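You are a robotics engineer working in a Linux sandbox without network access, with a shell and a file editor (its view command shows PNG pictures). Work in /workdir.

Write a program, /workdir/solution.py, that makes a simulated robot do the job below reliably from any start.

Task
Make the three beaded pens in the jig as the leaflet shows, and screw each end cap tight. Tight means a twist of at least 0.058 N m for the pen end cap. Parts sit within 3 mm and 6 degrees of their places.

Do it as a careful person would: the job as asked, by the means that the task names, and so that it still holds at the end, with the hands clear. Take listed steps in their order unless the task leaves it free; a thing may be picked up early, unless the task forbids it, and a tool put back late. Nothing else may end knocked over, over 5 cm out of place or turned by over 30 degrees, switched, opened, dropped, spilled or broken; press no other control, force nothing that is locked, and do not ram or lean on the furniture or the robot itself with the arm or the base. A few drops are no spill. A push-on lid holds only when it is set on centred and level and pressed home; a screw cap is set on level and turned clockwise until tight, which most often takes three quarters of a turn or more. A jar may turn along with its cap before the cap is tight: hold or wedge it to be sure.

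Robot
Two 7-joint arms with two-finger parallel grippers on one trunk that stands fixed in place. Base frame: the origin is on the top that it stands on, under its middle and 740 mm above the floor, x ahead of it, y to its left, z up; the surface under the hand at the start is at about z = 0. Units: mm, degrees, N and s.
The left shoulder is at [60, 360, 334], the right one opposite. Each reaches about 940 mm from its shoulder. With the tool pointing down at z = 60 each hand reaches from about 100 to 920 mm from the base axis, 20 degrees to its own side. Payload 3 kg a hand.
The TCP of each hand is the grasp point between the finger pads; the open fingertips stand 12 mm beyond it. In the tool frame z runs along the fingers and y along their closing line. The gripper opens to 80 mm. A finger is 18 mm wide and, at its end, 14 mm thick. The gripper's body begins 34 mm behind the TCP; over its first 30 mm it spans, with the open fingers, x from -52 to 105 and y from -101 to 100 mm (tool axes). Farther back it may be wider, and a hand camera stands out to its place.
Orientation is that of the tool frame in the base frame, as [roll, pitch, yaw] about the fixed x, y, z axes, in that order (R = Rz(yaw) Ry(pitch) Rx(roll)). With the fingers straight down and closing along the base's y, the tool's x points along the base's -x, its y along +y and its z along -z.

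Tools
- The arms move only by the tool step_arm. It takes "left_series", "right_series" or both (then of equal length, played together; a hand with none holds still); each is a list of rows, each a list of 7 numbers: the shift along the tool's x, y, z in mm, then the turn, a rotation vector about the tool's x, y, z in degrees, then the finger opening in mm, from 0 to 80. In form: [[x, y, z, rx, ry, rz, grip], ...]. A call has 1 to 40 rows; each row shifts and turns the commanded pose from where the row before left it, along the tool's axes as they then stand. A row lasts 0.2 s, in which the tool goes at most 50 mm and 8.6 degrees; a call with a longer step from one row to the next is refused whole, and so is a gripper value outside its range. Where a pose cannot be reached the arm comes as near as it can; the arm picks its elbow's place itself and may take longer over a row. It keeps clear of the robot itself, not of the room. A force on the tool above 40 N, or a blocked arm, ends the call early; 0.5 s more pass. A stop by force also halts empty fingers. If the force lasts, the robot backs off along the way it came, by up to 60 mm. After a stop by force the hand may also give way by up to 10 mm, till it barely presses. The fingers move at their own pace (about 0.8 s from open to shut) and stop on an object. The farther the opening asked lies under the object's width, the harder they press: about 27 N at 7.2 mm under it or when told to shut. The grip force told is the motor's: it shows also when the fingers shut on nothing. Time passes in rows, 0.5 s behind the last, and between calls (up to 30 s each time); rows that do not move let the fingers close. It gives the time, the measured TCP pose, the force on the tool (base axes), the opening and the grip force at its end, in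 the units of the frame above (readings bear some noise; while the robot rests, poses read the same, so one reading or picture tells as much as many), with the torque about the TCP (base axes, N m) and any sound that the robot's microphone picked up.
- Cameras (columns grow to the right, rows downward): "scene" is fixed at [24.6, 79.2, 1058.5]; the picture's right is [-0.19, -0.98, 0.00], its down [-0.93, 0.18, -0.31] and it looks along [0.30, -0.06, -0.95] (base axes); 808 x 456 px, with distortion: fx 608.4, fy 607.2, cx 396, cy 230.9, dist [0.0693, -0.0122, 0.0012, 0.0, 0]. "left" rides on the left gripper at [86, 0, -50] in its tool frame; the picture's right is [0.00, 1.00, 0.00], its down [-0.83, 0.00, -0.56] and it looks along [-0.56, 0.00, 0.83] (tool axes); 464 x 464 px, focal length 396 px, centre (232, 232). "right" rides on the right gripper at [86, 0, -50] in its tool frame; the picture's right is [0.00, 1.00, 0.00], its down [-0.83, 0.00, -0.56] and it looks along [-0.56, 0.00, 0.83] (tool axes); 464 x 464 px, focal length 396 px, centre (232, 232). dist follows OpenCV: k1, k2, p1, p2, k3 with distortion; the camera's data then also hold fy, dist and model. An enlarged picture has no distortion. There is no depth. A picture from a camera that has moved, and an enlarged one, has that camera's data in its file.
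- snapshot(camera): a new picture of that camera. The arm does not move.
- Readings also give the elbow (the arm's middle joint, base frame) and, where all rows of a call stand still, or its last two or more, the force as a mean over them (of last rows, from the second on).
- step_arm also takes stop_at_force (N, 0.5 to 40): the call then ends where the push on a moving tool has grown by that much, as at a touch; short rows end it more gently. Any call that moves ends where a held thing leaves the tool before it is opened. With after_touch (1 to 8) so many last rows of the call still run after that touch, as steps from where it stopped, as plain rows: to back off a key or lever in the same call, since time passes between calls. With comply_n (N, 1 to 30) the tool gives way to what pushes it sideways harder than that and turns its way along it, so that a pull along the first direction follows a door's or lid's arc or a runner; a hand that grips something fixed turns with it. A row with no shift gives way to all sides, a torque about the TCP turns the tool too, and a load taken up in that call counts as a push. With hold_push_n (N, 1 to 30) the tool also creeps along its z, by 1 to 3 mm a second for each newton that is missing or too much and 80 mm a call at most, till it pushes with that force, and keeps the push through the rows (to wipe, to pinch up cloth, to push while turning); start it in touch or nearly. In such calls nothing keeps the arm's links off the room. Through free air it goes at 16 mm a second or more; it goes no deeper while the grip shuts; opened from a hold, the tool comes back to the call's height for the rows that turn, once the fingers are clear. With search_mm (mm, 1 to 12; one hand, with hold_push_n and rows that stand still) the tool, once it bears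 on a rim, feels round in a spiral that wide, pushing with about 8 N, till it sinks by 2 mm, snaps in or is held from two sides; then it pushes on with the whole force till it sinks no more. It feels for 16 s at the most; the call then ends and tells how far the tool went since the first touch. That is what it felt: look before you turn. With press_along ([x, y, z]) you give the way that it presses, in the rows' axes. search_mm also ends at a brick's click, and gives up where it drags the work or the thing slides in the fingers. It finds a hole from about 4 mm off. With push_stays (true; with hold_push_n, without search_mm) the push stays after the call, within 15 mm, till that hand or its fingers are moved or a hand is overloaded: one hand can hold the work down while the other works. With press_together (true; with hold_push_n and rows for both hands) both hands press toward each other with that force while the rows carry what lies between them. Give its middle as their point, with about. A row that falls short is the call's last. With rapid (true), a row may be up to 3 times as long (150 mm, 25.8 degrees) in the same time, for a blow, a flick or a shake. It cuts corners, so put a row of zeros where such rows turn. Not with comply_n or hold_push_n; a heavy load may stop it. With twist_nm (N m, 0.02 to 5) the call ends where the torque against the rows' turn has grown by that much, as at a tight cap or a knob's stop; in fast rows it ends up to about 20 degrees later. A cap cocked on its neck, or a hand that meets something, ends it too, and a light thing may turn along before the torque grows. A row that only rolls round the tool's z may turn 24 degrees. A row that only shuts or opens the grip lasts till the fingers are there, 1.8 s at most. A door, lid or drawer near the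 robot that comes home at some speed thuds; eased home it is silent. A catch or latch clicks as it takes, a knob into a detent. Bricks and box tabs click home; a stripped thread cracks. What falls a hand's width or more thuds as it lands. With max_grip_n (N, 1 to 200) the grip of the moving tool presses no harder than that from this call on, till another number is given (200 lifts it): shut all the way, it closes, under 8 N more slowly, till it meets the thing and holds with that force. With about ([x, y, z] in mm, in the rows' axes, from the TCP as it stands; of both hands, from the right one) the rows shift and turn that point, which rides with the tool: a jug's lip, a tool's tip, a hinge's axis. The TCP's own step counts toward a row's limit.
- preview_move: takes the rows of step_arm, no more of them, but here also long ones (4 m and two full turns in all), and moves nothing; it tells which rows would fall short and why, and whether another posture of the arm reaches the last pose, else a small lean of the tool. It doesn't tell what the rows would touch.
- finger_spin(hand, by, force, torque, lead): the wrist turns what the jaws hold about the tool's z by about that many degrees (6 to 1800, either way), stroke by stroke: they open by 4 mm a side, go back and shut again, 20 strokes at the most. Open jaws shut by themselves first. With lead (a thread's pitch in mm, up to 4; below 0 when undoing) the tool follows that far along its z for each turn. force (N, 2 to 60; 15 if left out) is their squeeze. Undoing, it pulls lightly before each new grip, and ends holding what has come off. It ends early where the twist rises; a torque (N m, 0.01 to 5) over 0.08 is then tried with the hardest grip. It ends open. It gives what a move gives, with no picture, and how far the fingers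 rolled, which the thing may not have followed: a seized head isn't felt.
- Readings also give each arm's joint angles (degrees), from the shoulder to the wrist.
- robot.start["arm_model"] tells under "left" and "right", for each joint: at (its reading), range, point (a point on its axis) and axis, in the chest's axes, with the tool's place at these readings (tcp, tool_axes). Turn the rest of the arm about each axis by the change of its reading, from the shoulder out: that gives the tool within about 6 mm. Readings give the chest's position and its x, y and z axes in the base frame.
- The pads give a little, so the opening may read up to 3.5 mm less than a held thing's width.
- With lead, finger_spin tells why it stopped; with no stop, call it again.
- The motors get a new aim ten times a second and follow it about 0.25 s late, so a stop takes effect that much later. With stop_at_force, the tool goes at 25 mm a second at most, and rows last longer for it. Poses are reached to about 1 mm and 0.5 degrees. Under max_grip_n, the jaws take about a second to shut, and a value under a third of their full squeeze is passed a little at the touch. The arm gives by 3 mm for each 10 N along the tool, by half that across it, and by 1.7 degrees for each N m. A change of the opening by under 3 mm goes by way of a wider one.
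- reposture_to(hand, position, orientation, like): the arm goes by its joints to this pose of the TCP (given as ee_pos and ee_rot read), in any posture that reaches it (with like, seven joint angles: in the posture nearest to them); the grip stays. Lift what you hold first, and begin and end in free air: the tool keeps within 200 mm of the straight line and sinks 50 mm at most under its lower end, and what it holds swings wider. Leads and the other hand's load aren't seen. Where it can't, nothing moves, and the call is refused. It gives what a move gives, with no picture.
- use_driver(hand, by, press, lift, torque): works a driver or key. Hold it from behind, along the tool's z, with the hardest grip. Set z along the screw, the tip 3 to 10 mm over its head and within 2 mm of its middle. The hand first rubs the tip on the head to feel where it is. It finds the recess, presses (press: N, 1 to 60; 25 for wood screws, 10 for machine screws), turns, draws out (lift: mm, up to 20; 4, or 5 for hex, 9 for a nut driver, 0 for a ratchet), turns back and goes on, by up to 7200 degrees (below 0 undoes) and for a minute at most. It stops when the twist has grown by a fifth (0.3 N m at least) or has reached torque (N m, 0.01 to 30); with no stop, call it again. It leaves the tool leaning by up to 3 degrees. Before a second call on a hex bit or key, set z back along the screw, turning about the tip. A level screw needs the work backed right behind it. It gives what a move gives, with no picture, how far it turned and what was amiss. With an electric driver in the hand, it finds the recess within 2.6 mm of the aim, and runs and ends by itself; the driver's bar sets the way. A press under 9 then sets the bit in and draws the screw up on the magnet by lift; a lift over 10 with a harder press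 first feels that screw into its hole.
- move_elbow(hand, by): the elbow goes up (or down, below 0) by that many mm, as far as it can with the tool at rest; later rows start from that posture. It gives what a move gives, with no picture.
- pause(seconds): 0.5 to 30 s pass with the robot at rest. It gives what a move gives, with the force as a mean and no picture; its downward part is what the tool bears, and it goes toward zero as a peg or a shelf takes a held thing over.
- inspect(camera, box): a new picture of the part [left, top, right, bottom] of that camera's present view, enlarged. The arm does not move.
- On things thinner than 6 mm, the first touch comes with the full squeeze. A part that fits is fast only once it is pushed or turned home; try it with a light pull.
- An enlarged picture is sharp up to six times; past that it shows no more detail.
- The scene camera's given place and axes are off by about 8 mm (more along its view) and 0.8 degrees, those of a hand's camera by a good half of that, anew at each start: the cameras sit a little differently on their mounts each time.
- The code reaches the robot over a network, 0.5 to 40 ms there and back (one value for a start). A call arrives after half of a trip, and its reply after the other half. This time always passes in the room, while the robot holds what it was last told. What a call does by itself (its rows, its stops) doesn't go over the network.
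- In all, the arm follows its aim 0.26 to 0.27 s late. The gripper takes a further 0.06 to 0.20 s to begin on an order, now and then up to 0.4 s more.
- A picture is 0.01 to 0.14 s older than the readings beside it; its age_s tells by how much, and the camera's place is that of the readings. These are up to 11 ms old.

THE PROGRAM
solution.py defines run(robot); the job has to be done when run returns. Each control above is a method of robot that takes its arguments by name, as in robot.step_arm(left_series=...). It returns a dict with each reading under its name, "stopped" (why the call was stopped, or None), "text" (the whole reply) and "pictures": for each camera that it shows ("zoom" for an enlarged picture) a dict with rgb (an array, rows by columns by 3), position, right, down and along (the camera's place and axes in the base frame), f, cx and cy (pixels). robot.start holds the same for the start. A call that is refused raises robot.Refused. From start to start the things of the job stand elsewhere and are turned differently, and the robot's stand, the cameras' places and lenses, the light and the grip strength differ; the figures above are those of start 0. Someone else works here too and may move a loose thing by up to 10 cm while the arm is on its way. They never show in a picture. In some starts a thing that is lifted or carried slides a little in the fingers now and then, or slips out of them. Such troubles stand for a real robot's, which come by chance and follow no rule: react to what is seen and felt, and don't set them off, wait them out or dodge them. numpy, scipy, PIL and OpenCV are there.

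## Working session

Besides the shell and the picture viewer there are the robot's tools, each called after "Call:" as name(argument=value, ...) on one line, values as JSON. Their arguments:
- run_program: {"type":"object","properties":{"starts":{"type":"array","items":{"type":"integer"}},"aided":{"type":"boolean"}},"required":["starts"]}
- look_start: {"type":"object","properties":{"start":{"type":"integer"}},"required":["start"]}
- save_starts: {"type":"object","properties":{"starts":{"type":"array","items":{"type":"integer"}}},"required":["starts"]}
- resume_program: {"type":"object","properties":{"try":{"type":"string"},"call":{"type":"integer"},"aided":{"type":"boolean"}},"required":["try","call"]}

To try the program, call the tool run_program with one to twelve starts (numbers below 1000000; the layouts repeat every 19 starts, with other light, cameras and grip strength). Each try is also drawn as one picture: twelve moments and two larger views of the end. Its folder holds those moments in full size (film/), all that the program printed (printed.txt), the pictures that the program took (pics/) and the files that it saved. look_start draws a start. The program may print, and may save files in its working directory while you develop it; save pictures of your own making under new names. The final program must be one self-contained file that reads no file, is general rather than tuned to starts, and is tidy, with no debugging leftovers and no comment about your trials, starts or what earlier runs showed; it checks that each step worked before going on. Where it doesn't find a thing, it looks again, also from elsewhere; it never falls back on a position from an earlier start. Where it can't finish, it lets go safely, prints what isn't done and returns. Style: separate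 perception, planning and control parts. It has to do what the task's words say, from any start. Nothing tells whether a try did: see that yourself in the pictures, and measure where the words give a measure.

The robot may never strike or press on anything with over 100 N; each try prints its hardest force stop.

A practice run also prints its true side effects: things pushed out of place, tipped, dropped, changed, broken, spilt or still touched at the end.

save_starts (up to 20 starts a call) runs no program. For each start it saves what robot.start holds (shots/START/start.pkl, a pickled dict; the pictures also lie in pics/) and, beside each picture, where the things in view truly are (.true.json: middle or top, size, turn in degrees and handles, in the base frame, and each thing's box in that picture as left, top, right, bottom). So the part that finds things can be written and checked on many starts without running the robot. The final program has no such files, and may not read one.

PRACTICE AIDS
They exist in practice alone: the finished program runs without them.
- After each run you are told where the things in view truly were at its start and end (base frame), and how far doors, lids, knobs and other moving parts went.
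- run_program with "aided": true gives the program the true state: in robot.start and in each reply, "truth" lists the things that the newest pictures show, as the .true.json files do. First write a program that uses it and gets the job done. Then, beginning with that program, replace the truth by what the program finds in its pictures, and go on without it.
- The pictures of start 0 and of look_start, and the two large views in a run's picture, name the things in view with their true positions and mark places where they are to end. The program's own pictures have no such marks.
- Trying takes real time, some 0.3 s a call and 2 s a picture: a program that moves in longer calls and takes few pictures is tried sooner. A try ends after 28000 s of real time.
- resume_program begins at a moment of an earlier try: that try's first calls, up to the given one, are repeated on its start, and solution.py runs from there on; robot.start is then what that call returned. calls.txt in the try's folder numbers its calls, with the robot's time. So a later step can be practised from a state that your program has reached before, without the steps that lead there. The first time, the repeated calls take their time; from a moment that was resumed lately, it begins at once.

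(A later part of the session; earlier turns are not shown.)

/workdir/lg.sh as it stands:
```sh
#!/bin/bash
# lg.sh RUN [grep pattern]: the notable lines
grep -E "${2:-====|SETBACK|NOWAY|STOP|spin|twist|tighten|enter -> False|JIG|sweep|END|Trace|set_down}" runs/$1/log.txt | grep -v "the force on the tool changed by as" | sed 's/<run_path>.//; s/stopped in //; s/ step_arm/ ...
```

```bash
cd /workdir && sed -n '/^ 349/,/^ 517/p' runs/019_start52/log.txt | cut -c1-210 | grep -v "force on the tool changed"; sed -n '/^ 628/,/^ 670/p' runs/019_start52/log.txt | grep -E "seat|enter" | cut -c1-200; tail -22 runs/019_start42/log.txt | cut -c1-170
```

```text
 349   604   #80 measure_seat 0.1s 1v  [248.2 -90.5  98.4] lean 179.1 yaw -32.9 sup 0.74 <red bead err [ 0.2 -0.5 -0.6] yaw 52 tilt 0>
 349   604 fit ======== white daisy bead -> pink  real 947 cpu 123
 356   630   #81 measure_part 2.9s 2v daisy bead [295.9 354.5  10.5] lean 63.4 yaw 115.9 sup 0.63 hsv [23.479999542236328, 0.05999999865889549, 0.75] <daisy bead err [-0.1  0.5 -0.5] yaw -63 tilt 62>
 358   637   #82 measure_part 5.1s 3v daisy bead [296.  354.2  10.6] lean 63.0 yaw 116.4 sup 0.59 hsv [22.5, 0.03999999910593033, 0.7699999809265137] <daisy bead err [ 0.   0.2 -0.4] yaw -63 tilt 62>
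 358   637   #83 find_hole 0.0s 3v daisy bead [296.  354.2  10.6] lean 63.0 yaw 116.4 sup 0.59 clear True
 358   637   NOWAY right [295.9 353.9 120.3] yaw 150 tilt 0 -> [295.  356.3  40.3] yaw 117 tilt 12 [ 44  61  45  70 -43  65 -59]
 359   647  approach -> right [296.  354.2  13.7] yaw 117 tilt 0 cost 16.6 direct False at [0.  0.  3.1] q [ 48  67  38  68 -42  58 -27]
 365   652   #84 measure_again 0.0s sup 0.64 moved [-0. -0.  0.] tip [-0.1 -0.   0.1] <daisy bead err [-0.   0.2 -0.3] yaw -63 tilt 62>
 374   662   #85 measure_load 0.1s sup 0.68 at [-0.3  0.   2.8] axis [-89   0 -46] moved [ 0.   0.  -0.2] <daisy bead err [-0.3  0.  -0.1] yaw -63 tilt 62>
 374   662  pick -> width 9.9 of 9.6 F 22.0
 375   667   STOP right step_arm stopped in row 16 (right hand): the arm was blocked (hand on something {} [167.   77.4  66.5] F [-0.1, -0.7, 0.5]
 375   667 recover SETBACK <run_path>.Setback: the arm was stopped on its way
 378   676   STOP right step_arm stopped in row 9 (right hand): the arm was blocked (hand on something  {} [166.3  92.8  76.1] F [-1.2, -0.6, 0.6]
 392   688   #86 find_small_parts 6.5s dai0.43(135,168)
 393   702   NOWAY right [ 500. -590.  450.] yaw -10 tilt 0 -> [171.8 174.8 117.7] yaw 10 tilt 20 [-49 -13  19 115   4  77 -21]
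 397   718   #87 measure_part 2.5s 2v daisy bead [135.  168.8  11. ] lean 62.3 yaw 106.1 sup 0.62 hsv [16.670000076293945, 0.03999999910593033, 0.9800000190734863] <daisy bead err [ 0.  -0.2 -0. ] yaw -74 tilt 
 397   718   NOWAY right [167.3 149.5 117.7] yaw 150 tilt -20 -> [171.8 174.8 117.7] yaw 190 tilt -20 [ -65  -21  141  132   57   39 -120]
 399   725   #88 measure_part 4.9s 3v daisy bead [134.9 168.7  10.8] lean 61.5 yaw 107.1 sup 0.64 hsv [42.0, 0.10000000149011612, 0.75] <daisy bead err [-0.1 -0.3 -0.2] yaw -74 tilt 62>
 399   725   #89 find_hole 0.0s 3v daisy bead [134.9 168.7  10.8] lean 61.5 yaw 107.1 sup 0.64 clear False
 399   725   NOWAY right [196.9 179.2 104.5] yaw 190 tilt -35 -> [-75.  205.3 163.5] yaw 170 tilt 55 [ -78  -39  142  108   53   76 -155]
 401   734   #90 find_hole 0.0s 4v daisy bead [134.9 168.7  10.8] lean 61.5 yaw 107.1 sup 0.64 clear True
 404   754  approach -> left [134.4 170.2  17.3] yaw -74 tilt 50 cost 18.8 direct False at [-6.  0.  3.] q [ 14  28  49 154 -28  64  20]
 410   759   #91 measure_again 0.1s sup 0.66 moved [-0.1 -0.4  0. ] tip [-0.  -0.4  0. ] <daisy bead err [-0.2 -0.7 -0.2] yaw -74 tilt 62>
 419   769   #92 measure_load 0.2s sup 0.72 at [-6.3  0.1  4.3] axis [94  0 34] moved [0.  0.1 0.8] <daisy bead err [ 0.8 -0.2 -1.3] yaw -74 tilt 62>
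 419   769  pick -> width 9.8 of 9.6 F 20.1
 423   786  set_down -> [170.8  18.9  56.1] yaw -150 tilt -32
 427   798   #93 measure_part 3.6s 2v daisy bead [159.8  12.6  10.5] lean 117.7 yaw -149.0 sup 0.62 hsv [21.18000030517578, 0.03999999910593033, 0.8600000143051147] <daisy bead err [ 0.8  0.6 -0.5] yaw 30 tilt 
 429   809   #94 measure_part 4.9s 3v daisy bead [159.9  12.6  10.5] lean 118.7 yaw -149.5 sup 0.63 hsv [30.0, 0.029999999329447746, 0.8299999833106995] <daisy bead err [ 0.9  0.6 -0.5] yaw 30 tilt 118>
 429   809   #95 find_hole 0.0s 3v daisy bead [159.9  12.6  10.5] lean 118.7 yaw -149.5 sup 0.63 clear True
 431   826  approach -> left [159.9  12.6  13.7] yaw -150 tilt 0 cost 3.5 direct True at [0.  0.  3.2] q [ 60  14   9 160 -19   6 -62]
 437   831   #96 measure_again 0.0s sup 0.65 moved [-0.7 -0.7  0.1] tip [-0.8 -0.6  0.1] <daisy bead err [ 0.1 -0.  -0.4] yaw 30 tilt 118>
 446   841   #97 measure_load 0.1s sup 0.71 at [ 0.5 -0.   3. ] axis [90  1 44] moved [ 0. -0.  0.] <daisy bead err [-0.5  0.1 -0.1] yaw 30 tilt 118>
 446   841  pick -> width 9.9 of 9.6 F 20.1
 450   848   #98 measure_barrel 1.1s 2v barrel [367.8 -79.3  80.7] lean 0.1 yaw -86.0 sup 0.77 tip [367.9 -79.3 149.7] <pink barrel err [ 0.8 -0.3 -0.3] yaw 4 tilt 0>
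 451   848   #99 measure_load 0.2s sup 0.68 at [0.5 0.1 3. ] axis [89  0 45] moved [ 0.   0.1 -0. ] <daisy bead err [ 0.3 -0.5 -0.6] yaw 90 tilt 118>
 451   848 recover SETBACK <run_path>.Setback: as it is held, it cannot be put on
 456   863  set_down -> [314.8  46.1  55.5] yaw -150 tilt -24
 462   876   #100 measure_part 3.5s 2v None <daisy bead err [13.2  8.   1. ] yaw -150 tilt 62>
 464   884   #101 measure_part 5.6s 3v None <daisy bead err [13.2  8.   1. ] yaw -150 tilt 62>
 477   905   #102 find_small_parts 4.9s dai0.47(301,39)
 481   920   #103 measure_part 2.4s 2v daisy bead [301.2  38.5  10.9] lean 61.6 yaw 30.3 sup 0.67 hsv [10.0, 0.019999999552965164, 0.949999988079071] <daisy bead err [ 0.2  0.5 -0.1] yaw -150 tilt 62>
 483   926   #104 measure_part 3.7s 3v daisy bead [301.3  38.6  10.7] lean 61.5 yaw 30.5 sup 0.65 hsv [20.0, 0.019999999552965164, 0.9399999976158142] <daisy bead err [ 0.3  0.6 -0.3] yaw -150 tilt 62>
 483   926   #105 find_hole 0.0s 3v daisy bead [301.3  38.6  10.7] lean 61.5 yaw 30.5 sup 0.65 clear True
 484   937  approach -> right [300.6  38.2  15.3] yaw 30 tilt 12 cost 3.1 direct True at [-1.7  0.   4.4] q [ 14  32  40 134 -28  36  46]
 490   941   #106 measure_again 0.1s sup 0.59 moved [0.4 0.1 0. ] tip [0.4 0.1 0. ] <daisy bead err [ 0.7  0.7 -0.3] yaw -150 tilt 62>
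 499   952   #107 measure_load 0.1s sup 0.75 at [-2.3 -0.1  4.5] axis [-76   1 -66] moved [-0.  -0.1  0.5] <daisy bead err [ 0.9  0.3 -0.8] yaw -150 tilt 62>
 499   952  pick -> width 9.7 of 9.6 F 20.6
 503   959   #108 measure_barrel 0.8s 2v barrel [368.  -79.2  80.9] lean 0.1 yaw -86.1 sup 0.80 tip [368.1 -79.2 149.9] <pink barrel err [ 1.  -0.2 -0.1] yaw 4 tilt 0>
 504   959   #109 measure_load 0.1s sup 0.68 at [-2.3  0.   4.7] axis [-76  -1 -64] moved [0.  0.  0.7] <daisy bead err [ 0.1  1.  -0.3] yaw -90 tilt 50>
 506   965   #110 measure_load 0.1s sup 0.60 at [-1.6  0.   4.4] axis [-71  -1 -71] moved [0.8 0.  0.4] <daisy bead err [-0.3 -0.5 -0.1] yaw 5 tilt 0>
 508   967   #111 measure_load 0.1s sup 0.64 at [-2.3  0.1  4.5] axis [-75   0 -66] moved [0.  0.1 0.6] <daisy bead err [-0.5 -0.2  0.5] yaw 5 tilt 5>
 508   967 enter goal [372.2 -78.7 130.9] yaw 186 tilt -45 mouth [368.1 -79.2 149.9]
 513   975  enter -> True [ 0.1 -0.   0.5] F [-0.2, -0.2, -0.3]
 517   982   #112 measure_seat 0.1s 1v  [369.4 -79.  118.4] lean 1.8 yaw -176.0 sup 0.64 <daisy bead err [1.4 0.  0.4] yaw 5 tilt 0>
 628  1159   #133 measure_seat 0.1s 1v  [368.1 -80.  135.7] lean 0.4 yaw 57.3 sup 0.76 <pink bead err [ 1.1 -0.  -0.3] yaw -131 tilt 0>
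 658  1215 enter goal [308.4 -84.5 146.6] yaw 75 tilt -11 mouth [308.4 -84.8 149.9]
 666  1225  enter -> True [-0.1 -0.3 -0.7] F [0.1, 0.1, -0.3]
 670  1231   #140 measure_seat 0.1s 1v  [308.7 -84.9 135.7] lean 0.2 yaw -63.4 sup 0.75 <blue bead err [ 0.7  0.1 -0.3] yaw 54 tilt 0>
  77    81   #3 find_small_parts 30.5s rou0.81(260,383) woo0.79(203,72) rou0.79(393,415) rou0.78(482,338) rou0.78(360,483) rou0.77(303,498) rou0.74(270,306) rou0.73(391,2
  77    81  survey -> jig  [278.6  71.3  -0. ] lean 0.0 yaw 93.5 sup 0.64 leaflet  [476.9  86.9   0. ] lean 0.0 yaw -3.5 sup 0.67 [[0.61, 1.88, 2.76, 0.04, -0.19, 0.23, -
  79   115   #4 measure_socket 0.1s 1v  [274.8  10.5  48.1] lean 0.0 yaw -175.8 sup 0.78 moved [ 0.6 -0.4  0.1]
  80   115   #5 measure_socket 0.1s 1v  [271.1  70.8  47.8] lean 0.0 yaw -176.2 sup 0.76 moved [ 0.5  0.  -0.2]
  81   115   #6 measure_socket 0.1s 1v  [266.9 130.4  48.2] lean 0.0 yaw -176.5 sup 0.68 moved [-0.1 -0.3  0.2]
  83   120   #7 measure_socket 0.1s 1v  [276.9  11.9  48.1] lean 0.0 yaw -176.5 sup 0.71 moved [2.6 0.9 0.1]
  84   120   #8 measure_socket 0.1s 1v  [273.7  72.   47.9] lean 0.0 yaw -176.3 sup 0.83 moved [ 3.   1.2 -0.1]
  85   120   #9 measure_socket 0.1s 1v  [269.6 131.3  48.5] lean 0.0 yaw -176.6 sup 0.77 moved [2.6 0.7 0.5]
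  87   126   #10 measure_socket 0.1s 1v  [279.8  14.8  48. ] lean 0.0 yaw -176.3 sup 0.03 moved [ 5.6  3.9 -0. ]
  88   126   #11 measure_socket 0.1s 1v  [267.3  65.6  48. ] lean 0.0 yaw -175.9 sup 0.04 moved [-3.4 -5.2  0. ]
  89   126   #12 measure_socket 0.1s 1v  [266.7 128.1  48.1] lean 0.0 yaw -177.1 sup 0.04 moved [-0.3 -2.6  0.1]
  91   130   #13 measure_socket 0.1s 1v  [279.8  16.2  48. ] lean 0.0 yaw -176.6 sup 0.02 moved [ 5.6  5.3 -0. ]
  92   130   #14 measure_socket 0.1s 1v  [272.9  71.4  48. ] lean 0.0 yaw -177.1 sup 0.02 moved [ 2.3  0.6 -0. ]
  93   130   #15 measure_socket 0.1s 1v  [266.2 130.9  48. ] lean 0.0 yaw -173.1 sup 0.02 moved [-0.8  0.2  0. ]
  95   138   #16 measure_socket 0.1s 1v  [278.2  13.8  48. ] lean 0.0 yaw -179.1 sup 0.08 moved [ 4.   2.9 -0. ]
  96   138   #17 measure_socket 0.1s 1v  [272.4  73.2  48. ] lean 0.0 yaw -173.3 sup 0.12 moved [1.8 2.4 0. ]
  97   138   #18 measure_socket 0.1s 1v  [263.2 136.6  48. ] lean 0.0 yaw -176.5 sup 0.05 moved [-3.8  5.9  0. ]
  99   143   #19 measure_socket 0.1s 1v  [279.7  14.9  48. ] lean 0.0 yaw -176.1 sup 0.03 moved [ 5.4  4.  -0. ]
 100   143   #20 measure_socket 0.1s 1v  [275.4  70.3  48. ] lean 0.0 yaw -173.6 sup 0.03 moved [ 4.8 -0.5  0. ]
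 101   143   #21 measure_socket 0.1s 1v  [266.6 126.9  48. ] lean 0.0 yaw -176.5 sup 0.03 moved [-0.4 -3.7 -0. ]
 101   143 recover SETBACK <run_path>.Setback: the jig is not where it was seen
 104   156 END real 425 cpu 58
```

```bash
cd /workdir && grep -B5 -A12 "no longer" runs/019_start41/log.txt | cut -c1-190 | sed 's/hsv \[.*\] </</'; grep -B5 -A14 "no longer" runs/019_start54/log.txt | cut -c1-190| sed 's/hsv \[.*\] </</'; for s in 48 54; do ./lg.sh 019_start$s "====|SETBACK|STOP|enter -> False|JIG|sweep|END|set_down" 140 | grep -v finger_spin; done
```

```text
 246   374   #62 measure_barrel 1.5s 2v barrel [ 339.2 -103.6   81.3] lean 0.1 yaw 8.2 sup 0.73 tip [ 339.3 -103.6  150.3] <black barrel err [0.2 0.4 0.3] yaw -146 tilt 0>
 246   374 fit ======== green round bead -> pink  real 695 cpu 88
 250   387   #63 measure_part 0.7s 2v round bead [425.1 302.4   7.2] lean 0.0 yaw -3.9 sup 0.73 <green bead err [0.1 0.4 0.2]
 251   394  approach -> left [425.1 302.4  13.7] yaw -60 tilt 0 cost 1.1 direct True at [0.  0.  6.5] q [ 23  15  -8 159  21   6 -66]
 257   398   #64 measure_again 0.0s sup 0.02 moved [-0. -0.  0.] tip [-0. -0.  0.] <pink bead err [17.1 55.4  0.2] yaw -139 tilt 0>
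 257   398 recover SETBACK <run_path>.Setback: it is no longer where it was seen
 263   413   #65 measure_part 4.2s 2v None <pink bead err [17.1 55.4  0.2] yaw -139 tilt 0>
 265   423   #66 measure_part 5.7s 3v None <pink bead err [17.1 55.4  0.2] yaw -139 tilt 0>
 277   435   #67 find_small_parts 1.9s rou0.72(454,242)
 281   448   #68 measure_part 0.7s 2v round bead [454.5 241.4   6.8] lean 0.0 yaw 2.1 sup 0.80 <green bead err [ 0.5  0.4 -0.
 282   454  approach -> left [454.5 241.4  13.7] yaw -60 tilt 0 cost 0.9 direct True at [0.  0.  6.9] q [ 21  18  -3 152   6  10 -47]
 288   459   #69 measure_again 0.0s sup 0.75 moved [-0.1 -0.2  0. ] tip [-0.1 -0.2  0. ] <green bead err [ 0.4  0.3 -0.1] yaw -62 tilt 0>
 292   464   #70 measure_load 0.1s sup 0.68 at [ 0.5 -0.2  6. ] axis [   2    0 -100] moved [-0.  -0.2 -0.7] <green bead err [ 0.1  0.7 -0.1] yaw -62 tilt 0>
 292   464  pick -> width 15.6 of 16.4 F 22.4
 296   471   #71 measure_barrel 1.1s 2v barrel [330.2  16.3  80.9] lean 0.1 yaw 4.4 sup 0.74 tip [330.3  16.2 149.9] <pink barrel err [ 0.2  0.3 -0.1] yaw -146 tilt 0>
 297   471   #72 measure_load 0.1s sup 0.74 at [ 0.5 -0.2  6. ] axis [   2    0 -100] moved [-0.  -0.2 -0.8] <green bead err [0.5 0.2 0.1] yaw -121 tilt 0>
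 299   474   #73 measure_load 0.1s sup 0.76 at [ 0.5 -0.2  6. ] axis [   2    0 -100] moved [-0.  -0.2 -0.8] <green bead err [ 0.5 -0.  -0.5] yaw -122 tilt 0>
 299   474 enter goal [330.2  15.7 127.9] yaw -120 tilt 0 mouth [330.3  16.2 149.9]
 269   441   #69 measure_seat 0.1s 1v  [343.7 -79.7  97.5] lean 0.5 yaw 58.1 sup 0.68 <green bead err [-0.3 -0.7 -1.5] yaw -146 tilt 0>
 269   441 fit ======== orange round bead -> teal  real 763 cpu 100
 274   463   #70 measure_part 2.4s 2v round bead [198.3  51.    7.2] lean 0.0 yaw -7.0 sup 0.60 <orange bead err [-0.7  1.   
 275   470  approach -> left [198.3  51.   13.7] yaw -105 tilt 0 cost 1.3 direct True at [0.  0.  6.5] q [-27 -45 114 156  87  40 -97]
 281   475   #71 measure_again 0.0s sup 0.02 moved [ 0.1 -0.3  0. ] tip [ 0.1 -0.3  0. ] <wooden barrel bead err [-21.7  44.7  -3.8] yaw 31 tilt 0>
 281   475 recover SETBACK <run_path>.Setback: it is no longer where it was seen
 288   498   #72 measure_part 2.7s 2v None <wooden barrel bead err [-21.7  45.   -3.8] yaw 31 tilt 0>
 290   504   #73 measure_part 4.8s 3v None <wooden barrel bead err [-21.7  45.   -3.8] yaw 31 tilt 0>
 304   530   #74 find_small_parts 6.6s rou0.67(114,105) dai0.50(206,209)
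 308   549   #75 measure_part 1.9s 2v round bead [114.1 105.    7.5] lean 0.0 yaw -2.6 sup 0.83 <orange bead err [-0.9  1.   0.
 309   556  approach -> right [114.3 105.   16.3] yaw 180 tilt -24 cost 3.4 direct True at [3.4 0.  8.1] q [ 16  44  53 137 -28  28 -90]
 312   558   #76 measure_again 0.0s sup 0.73 moved [ 0.4 -0.3 -0. ] tip [ 0.4 -0.3 -0. ] <orange bead err [-0.5  0.7  0.5] yaw -75 tilt 0>
 321   568   #77 measure_load 0.1s sup 0.70 at [3.3 0.2 7.5] axis [-43   0 -90] moved [-0.   0.2 -0.3] <orange bead err [ 0.   0.7 -0.1] yaw -70 tilt 0>
 321   568  pick -> width 14.6 of 16.5 F 20.3
 325   576   #78 measure_barrel 1.3s 2v barrel [ 342.4 -139.    81.5] lean 0.1 yaw 1.7 sup 0.72 tip [ 342.5 -139.   150.5] <teal barrel err [-0.6  1.   0.5] yaw -25 tilt 0>
 326   576   #79 measure_load 0.2s sup 0.69 at [3.3 0.2 7.4] axis [-45   1 -89] moved [-0.   0.2 -0.4] <orange bead err [-0.3 -0.2  1.2] yaw -131 tilt 24>
 328   581   #80 measure_load 0.1s sup 0.68 at [3.3 0.1 7.4] axis [-45   1 -89] moved [-0.   0.1 -0.5] <orange bead err [-0.   0.1  0.7] yaw -130 tilt 3>
 328   581 enter goal [ 342.8 -139.2  130.6] yaw 120 tilt -26 mouth [ 342.5 -139.   150.5]
 336   592  enter -> True [-0.2 -0.5  0.8] F [-0.7, -0.6, -0.6]
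 340   598   #81 measure_seat 0.1s 1v  [ 341.4 -137.6   98.5] lean 0.7 yaw -63.8 sup 0.70 <orange bead err [-1.6  1.4 -0.5] yaw -130 tilt 0>
   2     4 sweep_table (0, 0, 0)
 121   188 fit ======== pink barrel -> pink  real 481 cpu 67
 158   265 fit ======== teal barrel -> teal  real 569 cpu 77
 198   332 fit ======== black barrel -> black  real 650 cpu 86
 238   399 fit ======== green round bead -> pink  real 734 cpu 96
 265   479  set_down -> [442.8 179.4  59.5] yaw -0 tilt 35
 306   549 fit ======== orange round bead -> teal  real 921 cpu 127
 347   626 fit ======== red round bead -> black  real 1001 cpu 137
 382   692 fit ======== white daisy bead -> pink  real 1070 cpu 147
 422   768 fit ======== brown wooden bead -> teal  real 1148 cpu 157
 457   842 fit ======== gold lantern bead -> black  real 1242 cpu 172
 457   842 sweep_table (0, 0, 0)
 531   918 sweep_table (35, -45, 0)
 605  1022 sweep_table (-35, 45, 0)
 722  1242 fit ======== pink round bead -> pink  real 1876 cpu 283
 760  1309 fit ======== blue round bead -> teal  real 1948 cpu 293
 800  1383 fit ======== purple round bead -> black  real 2019 cpu 302
 839  1446 fit ======== chrome end cap -> pink  real 2083 cpu 311
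1023  1750 END real 2700 cpu 329
   2     4 sweep_table (0, 0, 0)
 126   191 fit ======== pink barrel -> pink  real 456 cpu 63
 164   260 fit ======== teal barrel -> teal  real 533 cpu 72
 205   326 fit ======== black barrel -> black  real 612 cpu 81
 238   382 fit ======== green round bead -> pink  real 685 cpu 90
 269   441 fit ======== orange round bead -> teal  real 763 cpu 100
 281   475 recover SETBACK Setback: it is no longer where it was seen
 340   598 fit ======== red round bead -> black  real 939 cpu 137
 381   674 fit ======== white daisy bead -> pink  real 1012 cpu 148
 456   783  enter -> False [ 1.   1.  41.7] F [0.9, 0.4, 1.2]
 518   854  enter -> False [ 1.  -0.2 34.3] F [0.9, -0.7, 0.7]
 575   917  enter -> False [ 1.  -1.  34.7] F [0.5, -0.3, 0.7]
 575   917 recover SETBACK Setback: it would not go on
 581   932  set_down -> [178.7  58.5  54.6] yaw 90 tilt -17
 669  1055  enter -> False [ 0.2 -1.  34.6] F [0.1, -0.8, 0.2]
 688  1083 fit ======== brown wooden bead -> teal  real 1675 cpu 176
 719  1142 fit ======== gold lantern bead -> black  real 1733 cpu 184
 759  1210 fit ======== pink round bead -> pink  real 1802 cpu 191
 797  1282 fit ======== blue round bead -> teal  real 1873 cpu 201
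 828  1342 fit ======== purple round bead -> black  real 1930 cpu 209
 862  1395 fit ======== chrome end cap -> pink  real 1985 cpu 218
1032  1721 END real 2703 cpu 232
```

```bash
cd /workdir && grep -E "find_small_parts" runs/019_start48/log.txt | cut -c1-420; sed -n '/^ 457 .*====/,/^ 722/p' runs/019_start48/log.txt | grep -E "measure_part|approach" | cut -c1-220;  sed -n '/^ 381 .*====/,/^ 688/p' runs/019_start54/log.txt | grep -vE "force on the tool changed|measure_barrel" | sed 's/hsv \[.*\] </</' | cut -c1-190
```

```text
  77    81   #3 find_small_parts 31.0s rou0.83(381,-13) rou0.77(225,289) rou0.75(364,151) rou0.74(375,-187) rou0.74(345,199) rou0.72(150,256) rou0.72(224,88) rou0.71(308,166) woo0.71(312,199) end0.69(370,-53) end0.64(240,-374) end0.62(380,-497) rou0.62(152,64) dai0.55(259,135) end0.42(202,-71) end0.41(220,-86)
 531   918   #102 find_small_parts 35.2s rou0.77(345,200) rou0.75(224,87) rou0.74(308,167) rou0.71(149,257) end0.67(370,-53) end0.61(379,-498) rou0.61(374,-187) end0.59(239,-374) rou0.57(152,64) end0.46(429,-372) end0.45(220,-85) end0.42(203,-71)
 605  1022   #106 find_small_parts 29.2s rou0.78(308,167) rou0.77(345,200) rou0.75(150,256) end0.66(369,-52) rou0.66(374,-187) end0.59(380,-496) rou0.53(152,64) end0.42(219,-84) end0.40(204,-69)
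 679  1125   #110 find_small_parts 23.6s rou0.79(308,167) rou0.77(345,200) rou0.72(374,-187) rou0.72(150,257) rou0.64(225,88) end0.63(370,-54) end0.60(239,-374) end0.59(380,-497) end0.46(203,-72) lan0.46(150,62)
 684  1174   #111 measure_part 1.8s 2v lantern bead [150.3  62.   10.3] lean 53.8 yaw -6.7 sup 0.73 hsv [35.369998931884766, 0.7900000214576721, 0.6600000262260437] <gold lantern bead err [0.3 1.  0.3] yaw -75 tilt 54>
 686  1178   #112 measure_part 2.8s 3v lantern bead [150.3  61.9  10.4] lean 54.0 yaw -7.1 sup 0.71 hsv [37.33000183105469, 0.7799999713897705, 0.6700000166893005] <gold lantern bead err [0.3 0.9 0.4] yaw -75 tilt 54>
 688  1194  approach -> right [150.3  61.9  13.7] yaw 69 tilt 0 cost 2.8 direct True at [0.  0.  3.3] q [ 44  23  27 146 -40  16  38]
 381   674 fit ======== white daisy bead -> pink  real 1012 cpu 148
 386   694   #89 measure_part 6.1s 2v daisy bead [205.4 211.3  10.8] lean 0.0 yaw 107.2 sup 0.70 <daisy bead err [-0.6  1.3 -0.2] yaw -73 tilt 0>
 386   694   #90 find_hole 0.0s 2v daisy bead [205.4 211.3  10.8] lean 0.0 yaw 107.2 sup 0.70 clear True
 387   705  approach -> right [205.4 211.3  13.8] yaw 107 tilt 0 cost 0.8 direct True at [0. 0. 3.] q [ 37  45  38 114 -46  37  -2]
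 393   710   #91 measure_again 0.1s sup 0.63 moved [-0.2 -0.1  0. ] tip [-0.2 -0.1  0. ] <daisy bead err [-0.8  1.2 -0.2] yaw -73 tilt 0>
 402   720   #92 measure_load 0.1s sup 0.69 at [0.4 0.1 3.2] axis [  -3    0 -100] moved [0.  0.1 0. ] <daisy bead err [-0.9  1.5 -0.1] yaw -73 tilt 0>
 402   720  pick -> width 9.9 of 9.6 F 20.4
 407   727   #94 measure_load 0.2s sup 0.65 at [0.4 0.  3.9] axis [-15  -1 -99] moved [-0.   0.   0.7] <daisy bead err [-0.3  1.  -0.7] yaw -133 tilt 0>
 409   731   #95 measure_load 0.1s sup 0.69 at [0.5 0.1 3.7] axis [-26   0 -96] moved [0.1 0.1 0.6] <daisy bead err [-0.5  1.3 -0.4] yaw -89 tilt 8>
 409   731 enter goal [342.5 -79.1 126. ] yaw 91 tilt -8 mouth [342.5 -78.9 150.1]
 456   783  enter -> False [ 1.   1.  41.7] F [0.9, 0.4, 1.2]
 461   789   #97 measure_load 0.1s sup 0.63 at [0.4 0.1 3.8] axis [-15   0 -99] moved [-0.   0.1  0.7] <daisy bead err [-0.3  0.9 -1.1] yaw -149 tilt 0>
 463   794   #98 measure_load 0.2s sup 0.68 at [0.5 0.1 3.8] axis [-27  -1 -96] moved [0.2 0.1 0.6] <daisy bead err [-0.9  0.9 -0.9] yaw -90 tilt 8>
 465   796   #99 measure_load 0.1s sup 0.65 at [0.7 0.1 3.6] axis [-28  -1 -96] moved [0.3 0.1 0.5] <daisy bead err [-0.8  1.3 -0.8] yaw -89 tilt 15>
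 465   796 enter goal [342.6 -79.2 132.7] yaw 91 tilt -16 mouth [342.5 -78.7 149.9]
 518   854  enter -> False [ 1.  -0.2 34.3] F [0.9, -0.7, 0.7]
 523   859   #101 measure_load 0.1s sup 0.61 at [0.4 0.2 3.8] axis [-15   0 -99] moved [-0.   0.2  0.7] <daisy bead err [-0.2  1.  -1.2] yaw -149 tilt 0>
 525   864   #102 measure_load 0.1s sup 0.70 at [0.5 0.1 3.7] axis [-27  -1 -96] moved [0.1 0.1 0.6] <daisy bead err [-1.2  1.1 -1.1] yaw -90 tilt 8>
 527   866   #103 measure_load 0.2s sup 0.64 at [0.7 0.1 3.6] axis [-29   0 -96] moved [0.3 0.1 0.5] <daisy bead err [-0.1  1.  -0.5] yaw -89 tilt 15>
 527   866 enter goal [342.7 -78.9 132.4] yaw 91 tilt -15 mouth [342.6 -78.4 149.7]
 575   917  enter -> False [ 1.  -1.  34.7] F [0.5, -0.3, 0.7]
 575   917 recover SETBACK <run_path>.Setback: it would not go on
 581   932  set_down -> [178.7  58.5  54.6] yaw 90 tilt -17
 587   955   #104 measure_part 2.7s 2v daisy bead [179.3  62.8  10.9] lean 0.0 yaw 89.8 sup 0.68 <daisy bead err [-0.7  1.8 -0.1] yaw -90 tilt 0>
 587   955   #105 find_hole 0.0s 2v daisy bead [179.3  62.8  10.9] lean 0.0 yaw 89.8 sup 0.68 clear True
 588   961  approach -> right [179.3  62.8  13.9] yaw 90 tilt 0 cost 0.5 direct True at [0. 0. 3.] q [-54 -30 137 143  56  24 -55]
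 594   966   #106 measure_again 0.1s sup 0.62 moved [-0.1  0.   0.1] tip [-0.1  0.   0.1] <daisy bead err [-0.8  1.8 -0. ] yaw -90 tilt 0>
 603   976   #107 measure_load 0.1s sup 0.76 at [1.2 0.1 2.5] axis [   1    0 -100] moved [0.  0.1 0. ] <daisy bead err [-0.5  1.3  0.1] yaw -90 tilt 0>
 603   976  pick -> width 9.9 of 9.6 F 19.2
 608   984   #109 measure_load 0.1s sup 0.72 at [1.2 0.2 2.5] axis [  -1   -1 -100] moved [0.  0.2 0. ] <daisy bead err [-1.1  1.6 -0.2] yaw -30 tilt 0>
 610   989   #110 measure_load 0.1s sup 0.70 at [1.2 0.2 3.2] axis [-26   0 -97] moved [0.  0.2 0.7] <daisy bead err [-0.6  1.7 -0.6] yaw -89 tilt 0>
 612   991   #111 measure_load 0.1s sup 0.68 at [1.4 0.1 3.1] axis [-25  -1 -97] moved [0.1 0.1 0.6] <daisy bead err [-0.3  1.6 -1. ] yaw -89 tilt 15>
 612   991 enter goal [342.5 -78.2 132.3] yaw 91 tilt -15 mouth [342.3 -78.6 149.9]
 669  1055  enter -> False [ 0.2 -1.  34.6] F [0.1, -0.8, 0.2]
 674  1061   #113 measure_load 0.1s sup 0.68 at [1.2 0.  2.4] axis [   4    0 -100] moved [ 0.   0.  -0.1] <daisy bead err [-0.7  1.4 -0.7] yaw -149 tilt 0>
 676  1066   #114 measure_load 0.1s sup 0.70 at [1.2 0.1 2.5] axis [   2    0 -100] moved [ 0.   0.1 -0. ] <daisy bead err [-0.9  1.1 -0.7] yaw -89 tilt 2>
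 676  1066 enter goal [342.7 -77.3 123.9] yaw 91 tilt 2 mouth [342.8 -78.6 149.5]
 684  1077  enter -> True [-0.1 -0.3  0.2] F [-0.4, 0.7, 1.1]
 688  1083   #115 measure_seat 0.1s 1v  [342.5 -79.4 117.7] lean 1.3 yaw 92.1 sup 0.68 <daisy bead err [-0.5  1.6 -0.3] yaw -89 tilt 0>
```

```bash
cd /workdir && cat src/b2_fit.py; cat src/b3_shapes.py
```

```text
# ======================================================================================
# Perception: fitting the edges of a known shape to pictures
# ======================================================================================

@dataclass
class Lines:
    """Edge samples: places, directions, the normals of the two faces that meet there, and
    the weight of a sample when it is an outline (one face seen) or a crease (both seen)."""
    at: np.ndarray
    along: np.ndarray
    face_a: np.ndarray
    face_b: np.ndarray
    outline: np.ndarray
    crease: np.ndarray

    @staticmethod
    def through(corners, face_a, face_b, outline, crease, step=1.0):
        """Samples a chain of corners; the normals are given once or for each link."""
        corners = np.asarray(corners, float)
        links = np.diff(corners, axis=0)
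        lengths = np.linalg.norm(links, axis=1)
        marks = np.concatenate([[0.0], np.cumsum(lengths)])
        count = max(1, round(marks[-1] / step))
        spots = (np.arange(count) + 0.5) * marks[-1] / count
        i = np.searchsorted(marks, spots) - 1
        faces = [np.broadcast_to(unit(face), links.shape)[i] for face in (face_a, face_b)]
        weights = [np.full(count, weight * marks[-1] / count) for weight in (outline, crease)]
        return Lines(corners[i] + unit(links[i]) * (spots - marks[i])[:, None], unit(links[i]), *faces, *weights)

    @staticmethod
    def join(parts):
        return Lines(*(np.concatenate([getattr(part, name) for part in parts]) for name in Lines.__annotations__))


class Shape:
    """A rigid shape: convex bodies give outlines, lines give all other edges."""

    def __init__(self, bodies=(), lines=(), hides=None):
        self.bodies, self.lines, self.hides = bodies, Lines.join(lines) if lines else None, hides
        self.points = np.vstack([*bodies, *([self.lines.at] if lines else [])])

    def about(self, point):
        """The same shape with its origin at a point of it."""
        hides = self.hides and (lambda at, sight: self.hides(at + point, sight))
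        return Shape([body - point for body in self.bodies], [replace(self.lines, at=self.lines.at - point)], hides)

    def edges(self, eye):
        """Places, directions and weights of the edges seen from the eye (own frame)."""
        found = [self.outline_of(body, eye) for body in self.bodies]
        if self.lines:
            lines, sight = self.lines, unit(eye - self.lines.at)
            a, b = (lines.face_a * sight).sum(1), (lines.face_b * sight).sum(1)
            weight = np.where(np.minimum(a, b) > 0.06, lines.crease, np.where(a * b < 0, lines.outline, 0.0))
            weight = weight * np.linalg.norm(cross(lines.along, sight), axis=1)
            found.append((lines.at[weight > 0], lines.along[weight > 0], weight[weight > 0]))
        at, along, weight = (np.concatenate(column) for column in zip(*found))
        if self.hides:
            seen = ~self.hides(at, unit(eye - at))
            at, along, weight = at[seen], along[seen], weight[seen]
        return at, along, weight

    @staticmethod
    def outline_of(body, eye, step=1.0):
        sight = unit(body.mean(0) - eye)
        side = unit(cross(sight, [0.6, 0.64, 0.48]))
        flat = (body - eye) @ np.column_stack([side, cross(sight, side)]) / ((body - eye) @ sight)[:, None]
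        flat *= np.linalg.norm(body.mean(0) - eye)
        loop = cv2.convexHull(flat.astype(np.float32), returnPoints=False)[:, 0]
        loop = np.append(loop, loop[0])
        marks = np.concatenate([[0.0], np.cumsum(np.linalg.norm(np.diff(flat[loop], axis=0), axis=1))])
        spots = np.arange(0.5 * step, marks[-1], step)
        i = np.searchsorted(marks, spots) - 1
        links = body[loop[i + 1]] - body[loop[i]]
        share = (spots - marks[i]) / (marks[i + 1] - marks[i])
        return body[loop[i]] + links * share[:, None], unit(links), np.full(len(spots), step)


def sample(image, pixels, border=cv2.BORDER_CONSTANT):
    pixels = np.asarray(pixels, np.float32)
    flat = pixels.reshape(-1, pixels.shape[-2], 2) if pixels.ndim > 2 else pixels[None]
    values = cv2.remap(image, flat, None, cv2.INTER_LINEAR, borderMode=border)
    return values.reshape(pixels.shape[:-1] + image.shape[2:])


def sharp_gradients(rgb, blur=1.0, shown=None):
    """Colour gradients without the soft ones of shadows and wood grain, scaled so that 1
    is what just stands out from the picture's own grain."""
    tone = np.sqrt(rgb.astype(np.float32) + 12.0)
    band = cv2.GaussianBlur(tone, (0, 0), blur) - cv2.GaussianBlur(tone, (0, 0), 2.6 * blur)
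    gx, gy = (cv2.Scharr(band, cv2.CV_32F, dx, 1 - dx, scale=blur / 32) for dx in (1, 0))
    sizes = np.sqrt((gx ** 2 + gy ** 2).sum(2))
    floor = max(3.5 * np.percentile(sizes[::3, ::3] if shown is None or not shown.any() else sizes[shown], 35), 0.02)
    return gx / floor, gy / floor


def edge_field(gx, gy, faint=2.0):
    """Complex picture: its size tells how clearly an edge is there (0 to 1), its angle is
    twice that of the edge's normal."""
    xx, yy, xy = (gx * gx).sum(2), (gy * gy).sum(2), (gx * gy).sum(2)
    return (xx - yy + 2j * xy) / (xx + yy + faint ** 2)


class Patch:
    """The part of a view round a place, made ready for edge fitting."""
    FINEST_MM = 0.11

    def __init__(self, view, place, reach):
        self.view = view
        mm_per_px, size = max(view.depth(place), 50.0) / view.f, np.array(view.rgb.shape[1::-1])
        low = np.clip(np.floor(view.project(place) - 1.25 * reach / mm_per_px), 0, size - 24).astype(int)
        high = np.clip(np.ceil(view.project(place) + 1.25 * reach / mm_per_px), low + 24, size).astype(int)
        crop = view.rgb[low[1]:high[1], low[0]:high[0]]
        self.zoom = min(1.0, mm_per_px / self.FINEST_MM)
        self.rgb = cv2.resize(crop, None, fx=self.zoom, fy=self.zoom, interpolation=cv2.INTER_AREA)
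        self.low, self.mm_per_px = low, mm_per_px / self.zoom
        self.gx, self.gy = sharp_gradients(self.rgb)

    def project(self, points):
        return (self.view.project(points) - self.low + 0.5) * self.zoom - 0.5

    def edges_of(self, shape, p, R):
        """The shape's visible edges: places in space, pixels, normals, weights."""
        at, along, weight = shape.edges(R.T @ (self.view.eye - p))
        at, along = p + at @ R.T, along @ R.T
        shown = self.view.shows(at)
        at, along, weight = at[shown], along[shown], weight[shown]
        pixels = self.project(at)
        tangent = unit(self.project(at + 0.1 * along) - pixels)
        return at, pixels, np.column_stack([-tangent[:, 1], tangent[:, 0]]), weight

    def nearest_edges(self, pixels, normals, reach_mm):
        """For each sample the offset (mm) along its normal to the likeliest edge of the
        same direction, and how clear that edge is (0 to 1)."""
        reach = max(reach_mm / self.mm_per_px, 1.0)
        steps = np.arange(-np.ceil(2 * reach), np.ceil(2 * reach) + 0.1, 0.5 if reach < 3 else 1.0)
        spots = pixels[:, None] + steps[:, None] * normals[:, None]
        gx, gy = sample(self.gx, spots), sample(self.gy, spots)
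        across = ((gx * normals[:, None, :1] + gy * normals[:, None, 1:]) ** 2).sum(2)
        total = (gx ** 2 + gy ** 2).sum(2) + 1e-9
        size = np.sqrt(across)
        before, here, after = size[:, :-2], size[:, 1:-1], size[:, 2:]
        around = ndimage.maximum_filter1d(size, int(7 / (steps[1] - steps[0])) | 1, axis=1)[:, 1:-1]
        clear = ((across / total) ** 4 * across / (across + 2.0))[:, 1:-1] * np.minimum(1.0, (here / (0.6 * around + 1e-9)) ** 2)
        clear = clear * ((here >= before) & (here >= after))
        offset = steps[1:-1] + 0.5 * (steps[1] - steps[0]) * (after - before) / np.maximum(2 * here - before - after, 1e-6)
        worth = clear * np.exp(-0.5 * np.minimum(offset / reach, 9.0) ** 2)
        rows, best = np.arange(len(pixels)), worth.argmax(1)
        return np.where(worth[rows, best] > 0, offset[rows, best], 0.0) * self.mm_per_px, worth[rows, best]


@dataclass
class Fit:
    p: np.ndarray
    R: np.ndarray
    support: float = 0.0        # share of the shape's edges that the pictures show
    evidence: float = 0.0       # length of shown edges less that of missing ones


def refine(shape, patches, p, R, spread=(5, 5, 5, 30, 30, 30), frame=np.eye(3), reaches=(1.0, 0.7, 0.5, 0.35, 0.25, 0.2)):
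    """Moves the shape onto the pictures' edges. The spread (shifts and turns about the
    frame's axes) tells how far it may be from the pose given."""
    stiffness = 1.0 / np.square(np.maximum(spread, 1e-3))
    moved = np.zeros(6)
    for reach in reaches:
        normal, right = np.diag(stiffness), -stiffness * moved
        for patch in patches:
            at, pixels, normals, weight = patch.edges_of(shape, p, R)
            if len(at):
                offset, worth = patch.nearest_edges(pixels, normals, reach)
                view = patch.view
                flat = (view.project(at) - view.centre) / view.f
                pull = np.column_stack([normals, -(normals * flat).sum(1)]) @ view.axes.T
                pull *= (view.f * patch.zoom * patch.mm_per_px / view.depth(at))[:, None]
                slope = np.hstack([pull @ frame, np.radians(cross(at - p, pull)) @ frame])
                trust = weight * worth / 0.3 ** 2
                normal, right = normal + slope.T @ (slope * trust[:, None]), right + slope.T @ (trust * offset)
        step = np.linalg.solve(normal, right)
        moved += step
        p, R = p + frame @ step[:3], turn(frame @ step[3:]) @ R
    return judge(shape, patches, p, R)


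def judge(shape, patches, p, R, reach=0.22):
    shown = total = 0.0
    for patch in patches:
        _, pixels, normals, weight = patch.edges_of(shape, p, R)
        if len(weight):
            shown += weight @ patch.nearest_edges(pixels, normals, reach)[1]
            total += weight.sum()
    return Fit(p, R, shown / max(total, 1e-6), (shown - 0.35 * total) / len(patches))


def best_fit(shape, patches, starts, **how):
    return max((refine(shape, patches, p, R, **how) for p, R in starts), key=lambda fit: fit.evidence)


def search(shape, patches, p, turns, shifts, keep):
    """Tries each of the turns at each of the shifts from p. Returns the best poses."""
    scores = np.zeros((len(turns), len(shifts)))
    for patch in patches:
        shrink = min(1.0, patch.mm_per_px / 0.45)
        field_ = edge_field(patch.gx, patch.gy)
        coarse = cv2.resize(np.dstack([field_.real, field_.imag]).astype(np.float32), None, fx=shrink, fy=shrink,
                            interpolation=cv2.INTER_AREA)
        coarse = cv2.GaussianBlur(coarse, (0, 0), 0.9) * max(1.0, 0.6 / shrink)
        moves = np.round((patch.project(p + shifts) - patch.project(p)) * shrink).astype(int)
        pad = np.abs(moves).max() + 1
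        padded = np.pad(coarse[..., 0] + 1j * coarse[..., 1], pad).astype(np.complex64)
        moves, which = np.unique(moves @ [1, padded.shape[1]], return_inverse=True)
        for k, R in enumerate(turns):
            _, pixels, normals, weight = patch.edges_of(shape, p, R)
            cells = np.clip(np.round((pixels + 0.5) * shrink - 0.5).astype(int), 0, np.array(coarse.shape[1::-1]) - 1) + pad
            wanted = (weight * (normals[:, 0] - 1j * normals[:, 1]) ** 2).astype(np.complex64)
            found = np.einsum("i,ij", wanted, padded.ravel()[(cells @ [1, padded.shape[1]])[:, None] + moves])
            scores[k] += (found.real - 0.2 * weight.sum())[which]
    return [(p + shifts[scores[k].argmax()], turns[k]) for k in np.argsort(-scores.max(1))[:keep]]


def shift_grid(reach, step, heights):
    across = np.arange(-reach, reach + 1e-6, step)
    return np.array(np.meshgrid(across, across, heights)).reshape(3, -1).T


# ======================================================================================
# Perception: the shapes of the things
# ======================================================================================

BOARD_TOP, HOLDER_TOP, PLATE_TOP, SOCKET_TOP = 8.0, 38.0, 12.0, 48.0
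LEAFLET_HALF, LEAFLET_TOP, LEAFLET_SLOPE = 210.0, 265.0, 1.732
BARREL_HALF, COLLAR_TOP = 69.0, 11.0
SOCKETS_AT = np.array([[u, 8.0, SOCKET_TOP] for u in (-60.0, 0.0, 60.0)])       # in the jig's frame
LABELS_AT = np.array([[u, -27.0, PLATE_TOP] for u in (-60.0, 0.0, 60.0)])
HOLDERS_AT = np.array([[45.0, v, BOARD_TOP] for v in (-60.0, 0.0, 60.0)])       # in the barrel board's frame
PEGS_AT = np.array([[u, v, BOARD_TOP] for u in (-60.0, 0.0, 60.0) for v in (-84.0, -28.0, 28.0, 84.0)])


def circle(radius, z, sides=24, start=0.0):
    angles = np.radians(start + 360.0 * np.arange(sides + 1) / sides)
    return np.column_stack([radius * np.cos(angles), radius * np.sin(angles), np.full(sides + 1, float(z))])


def turned_body(profile, sides=32):
    return np.vstack([circle(radius, z, sides)[:-1] for radius, z in profile])


def ring(radius, z, slope_a, slope_b, crease, outline=0.0, sides=24):
    """A circular edge between two faces whose normals rise by the slopes given."""
    outward = circle(1.0, 0.0, sides, 180.0 / sides)[:-1]
    faces = [outward * np.cos(np.radians(slope)) + UP * np.sin(np.radians(slope)) for slope in (slope_a, slope_b)]
    return Lines.through(circle(radius, z, sides), *faces, outline, crease)


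def ridges(low, high, sides, crease, outline=0.0):
    """The lengthwise edges of a faceted body between two (radius, z) levels."""
    slope = np.arctan2(low[0] - high[0], high[1] - low[1])
    faces = circle(np.cos(slope), np.sin(slope), sides, -180.0 / sides)
    return [Lines.through([a, b], faces[i], faces[i + 1], outline, crease)
            for i, (a, b) in enumerate(zip(circle(*low, sides)[:-1], circle(*high, sides)[:-1]))]


def round_bead_shape():
    profile = [(8.25 * np.cos(a), 8.25 * np.sin(a)) for a in np.radians(np.linspace(-64, 64, 17))]
    holes = [ring(radius, end * z, end * 90, end * 90, weight)
             for end in (-1, 1) for radius, z, weight in ((2.3, 6.0, 0.8), (3.4, 7.6, 0.8))]
    return Shape([turned_body(profile)], holes)


def wooden_bead_shape():
    profile = [(9.0 - 2.0 * (z / 11) ** 2, z) for z in np.linspace(-11, 11, 9)]
    ends = [edge for end in (-1, 1) for edge in (ring(7.0, end * 11, end * 90, end * 20, 1.0),
                                                 ring(3.35, end * 11, end * 90, end * 90, 1.5))]
    return Shape([turned_body(profile)], ends)


def lantern_shape():
    band, tip = (10.45, 4.05), (5.25, 10.8)
    lines = ridges((band[0], -band[1]), band, 8, 0.5) + ridges(band, tip, 8, 0.5)
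    lines += ridges((tip[0], -tip[1]), (band[0], -band[1]), 8, 0.5)
    for end in (-1, 1):
        lines += [ring(band[0], end * band[1], 0, end * 37, 0.5, sides=8), ring(tip[0], end * tip[1], end * 37, end * 90, 1.0, sides=8),
                  ring(3.2, end * tip[1], end * 90, end * 90, 1.0, sides=8)]
    return Shape([turned_body([(radius, end * z) for end in (-1, 1) for radius, z in (band, tip)], 8)], lines)


def cap_shape():
    profile = [(6.35, -7.5), (6.35, 3.7), (3.95, 6.5), (1.6, 7.2), (0.1, 7.4)]
    return Shape([turned_body(profile)], [ring(6.35, 3.7, 0, 45, 1.0), ring(6.35, 1.0, 0, 0, 0.6), ring(3.95, 6.5, 45, 72, 0.8),
                                          ring(6.35, -7.5, 0, -90, 1.0), ring(3.0, -7.5, -90, -90, 1.0)])


def daisy_shape():
    """The hole runs along z and the faces look along y."""
    half = 4.8

    def petal_radius(angle):
        return 9.05 + 2.3 * np.abs(np.cos(4 * angle))

    def hides(at, sight):
        x, y, z = np.moveaxis(at[:, None] + sight[:, None] * np.array([1.5, 3.0, 5.0, 8.0])[:, None], 2, 0)
        return ((np.abs(y) < half - 0.2) & (np.hypot(x, z) < petal_radius(np.arctan2(z, x)) - 0.5)).any(1)

    angles = np.radians(np.linspace(0, 360, 97))
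    rim = petal_radius(angles)[:, None] * np.column_stack([np.cos(angles), 0 * angles, np.sin(angles)])
    rim[:, 2] = np.clip(rim[:, 2], -11, 11)
    face = np.array([0.0, 1.0, 0.0])
    sides = unit(cross(face, np.diff(rim, axis=0)))
    lines = [Lines.through([corner - half * face, corner + half * face], sides[i - 1], sides[i], *((0.0, 0.3) if i % 12 == 6 else (1.0, 0.0)))
             for i, corner in enumerate(rim[:-1])]
    for end in (-1, 1):
        lines += [Lines.through(rim + end * half * face, end * face, sides, 1.0, 0.45),
                  Lines.through(circle(3.7, end * half)[:, [0, 2, 1]], end * face, end * face, 0.0, 0.8),
                  ring(2.2, end * 10.75, end * 90, end * 90, 2.5)]
    return Shape(lines=lines, hides=hides)


def barrel_shape(sunk=0.0, beaded=0.0):
    """About its middle; a corner points along x. It may stand in a hole that deep and carry
    beads that high."""
    def hides(at, sight):
        rises = np.array([[0.0], [0.15], [0.3], [0.5], [0.75], [1.0]]) * (COLLAR_TOP + beaded - at[:, 2])
        ahead = at + sight * (rises / np.maximum(sight[:, 2], 0.05))[..., None]
        within = np.hypot(ahead[..., 0], ahead[..., 1]) < 9.0
        return (within & (ahead[..., 2] >= COLLAR_TOP) & (rises > 0)).any(0)

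    foot, shoulder = (6.35, max(sunk - BARREL_HALF, -55.0)), (6.35, 6.1)
    bodies = [turned_body([(1.5, COLLAR_TOP + 2), (1.5, BARREL_HALF - 1.1), (0.7, BARREL_HALF)], 16),
              turned_body([(5.77, 6.1), (5.77, 9.7), (4.9, COLLAR_TOP)])]
    lines = [*ridges(foot, shoulder, 6, 0.5, 1.0), ring(*shoulder, 0, 90, 1.0, sides=6),
             ring(4.9, COLLAR_TOP, 40, 90, 0.7), ring(0.7, BARREL_HALF, 55, 90, 2.0, sides=12)]
    if not sunk:
        lines += [ring(*foot, 0, -30, 0.5, 1.5, sides=6), ring(4.0, -60.0, -20, -60, 0.0, 1.5)]
    return Shape(bodies, lines, hides if beaded else None)


def directions(step, lowest):
    """Frames whose z axes cover the sphere from straight up down to the given tilt."""
    frames = []
    for tilt in np.arange(0.0, lowest + 1, step):
        span = 180.0 if tilt == lowest == 90 else 360.0
        count = max(1, round(span * np.sin(np.radians(tilt)) / step))
        frames += [turn(tilt * heading(yaw)) for yaw in np.arange(count) * span / count]
    return frames


def spun(frames, angles):
    return [frame @ turn(angle * UP) for frame in frames for angle in angles]


def daisy_turns(step, rolls):
    """Standing on its petals, leaning or flat; turned by half a petal or more about its face's middle."""
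    ways = [(0, step, rolls), (30, 2 * step, rolls[:2]), (60, 2 * step, rolls[:2]), (90, 180, np.arange(0, rolls[-1] + 12, 11.25))]
    return [turn(yaw * UP) @ turn([lean, 0, 0]) @ turn([0, roll, 0])
            for lean, every, some in ways for yaw in range(0, 360 if lean % 90 else 180, every) for roll in some]


def rectangle(half_x, half_y, z, centre=(0.0, 0.0)):
    return np.array([[centre[0] + sx * half_x, centre[1] + sy * half_y, z] for sx, sy in ((1, -1), (1, 1), (-1, 1), (-1, -1), (1, -1))])


def slab(half_x, half_y, top):
    outward = circle(1.0, 0.0, 4)[:-1]
    return Lines.through(rectangle(half_x, half_y, top), UP, outward, 1.0, 0.7, step=3.0)


def printed(corners):
    return Lines.through(corners, UP, UP, 0.0, 1.0, step=3.0)


def board_shape(half_x, half_y):
    return Shape(lines=[slab(half_x, half_y, BOARD_TOP), printed(rectangle(half_x - 8, half_y - 8, BOARD_TOP))])


def socket_shape():
    """About the middle of its mouth; a corner points along x."""
    low, high = (11.8, PLATE_TOP - SOCKET_TOP), (11.8, 0.0)
    return Shape(lines=[*ridges(low, high, 6, 0.4, 1.0), ring(*high, 0, 90, 1.0, 1.0, sides=6), ring(*low, 0, -90, 0.0, 0.4, sides=6)])


def jig_shape():
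    return Shape(lines=[slab(95.0, 42.5, PLATE_TOP)] + [printed(rectangle(18.0, 8.0, PLATE_TOP, at[:2])) for at in LABELS_AT])


def leaflet_shape():
    """About the middle of the foot of its face, which leans back along x."""
    top = np.array([LEAFLET_TOP / LEAFLET_SLOPE, 0.0, LEAFLET_TOP])
    side, face = np.array([0.0, 1.0, 0.0]), [-LEAFLET_SLOPE, 0.0, 1.0]
    paper = [top - LEAFLET_HALF * side, -LEAFLET_HALF * side, LEAFLET_HALF * side, top + LEAFLET_HALF * side]
    frames = [[y * side + 0.04 * top, y * side + 0.85 * top] for y in (10.0 - LEAFLET_HALF, LEAFLET_HALF - 10.0)]
    return Shape(lines=[Lines.through(corners, face, face, 0.0, 1.0, step=3.0) for corners in [paper, *frames]])
```

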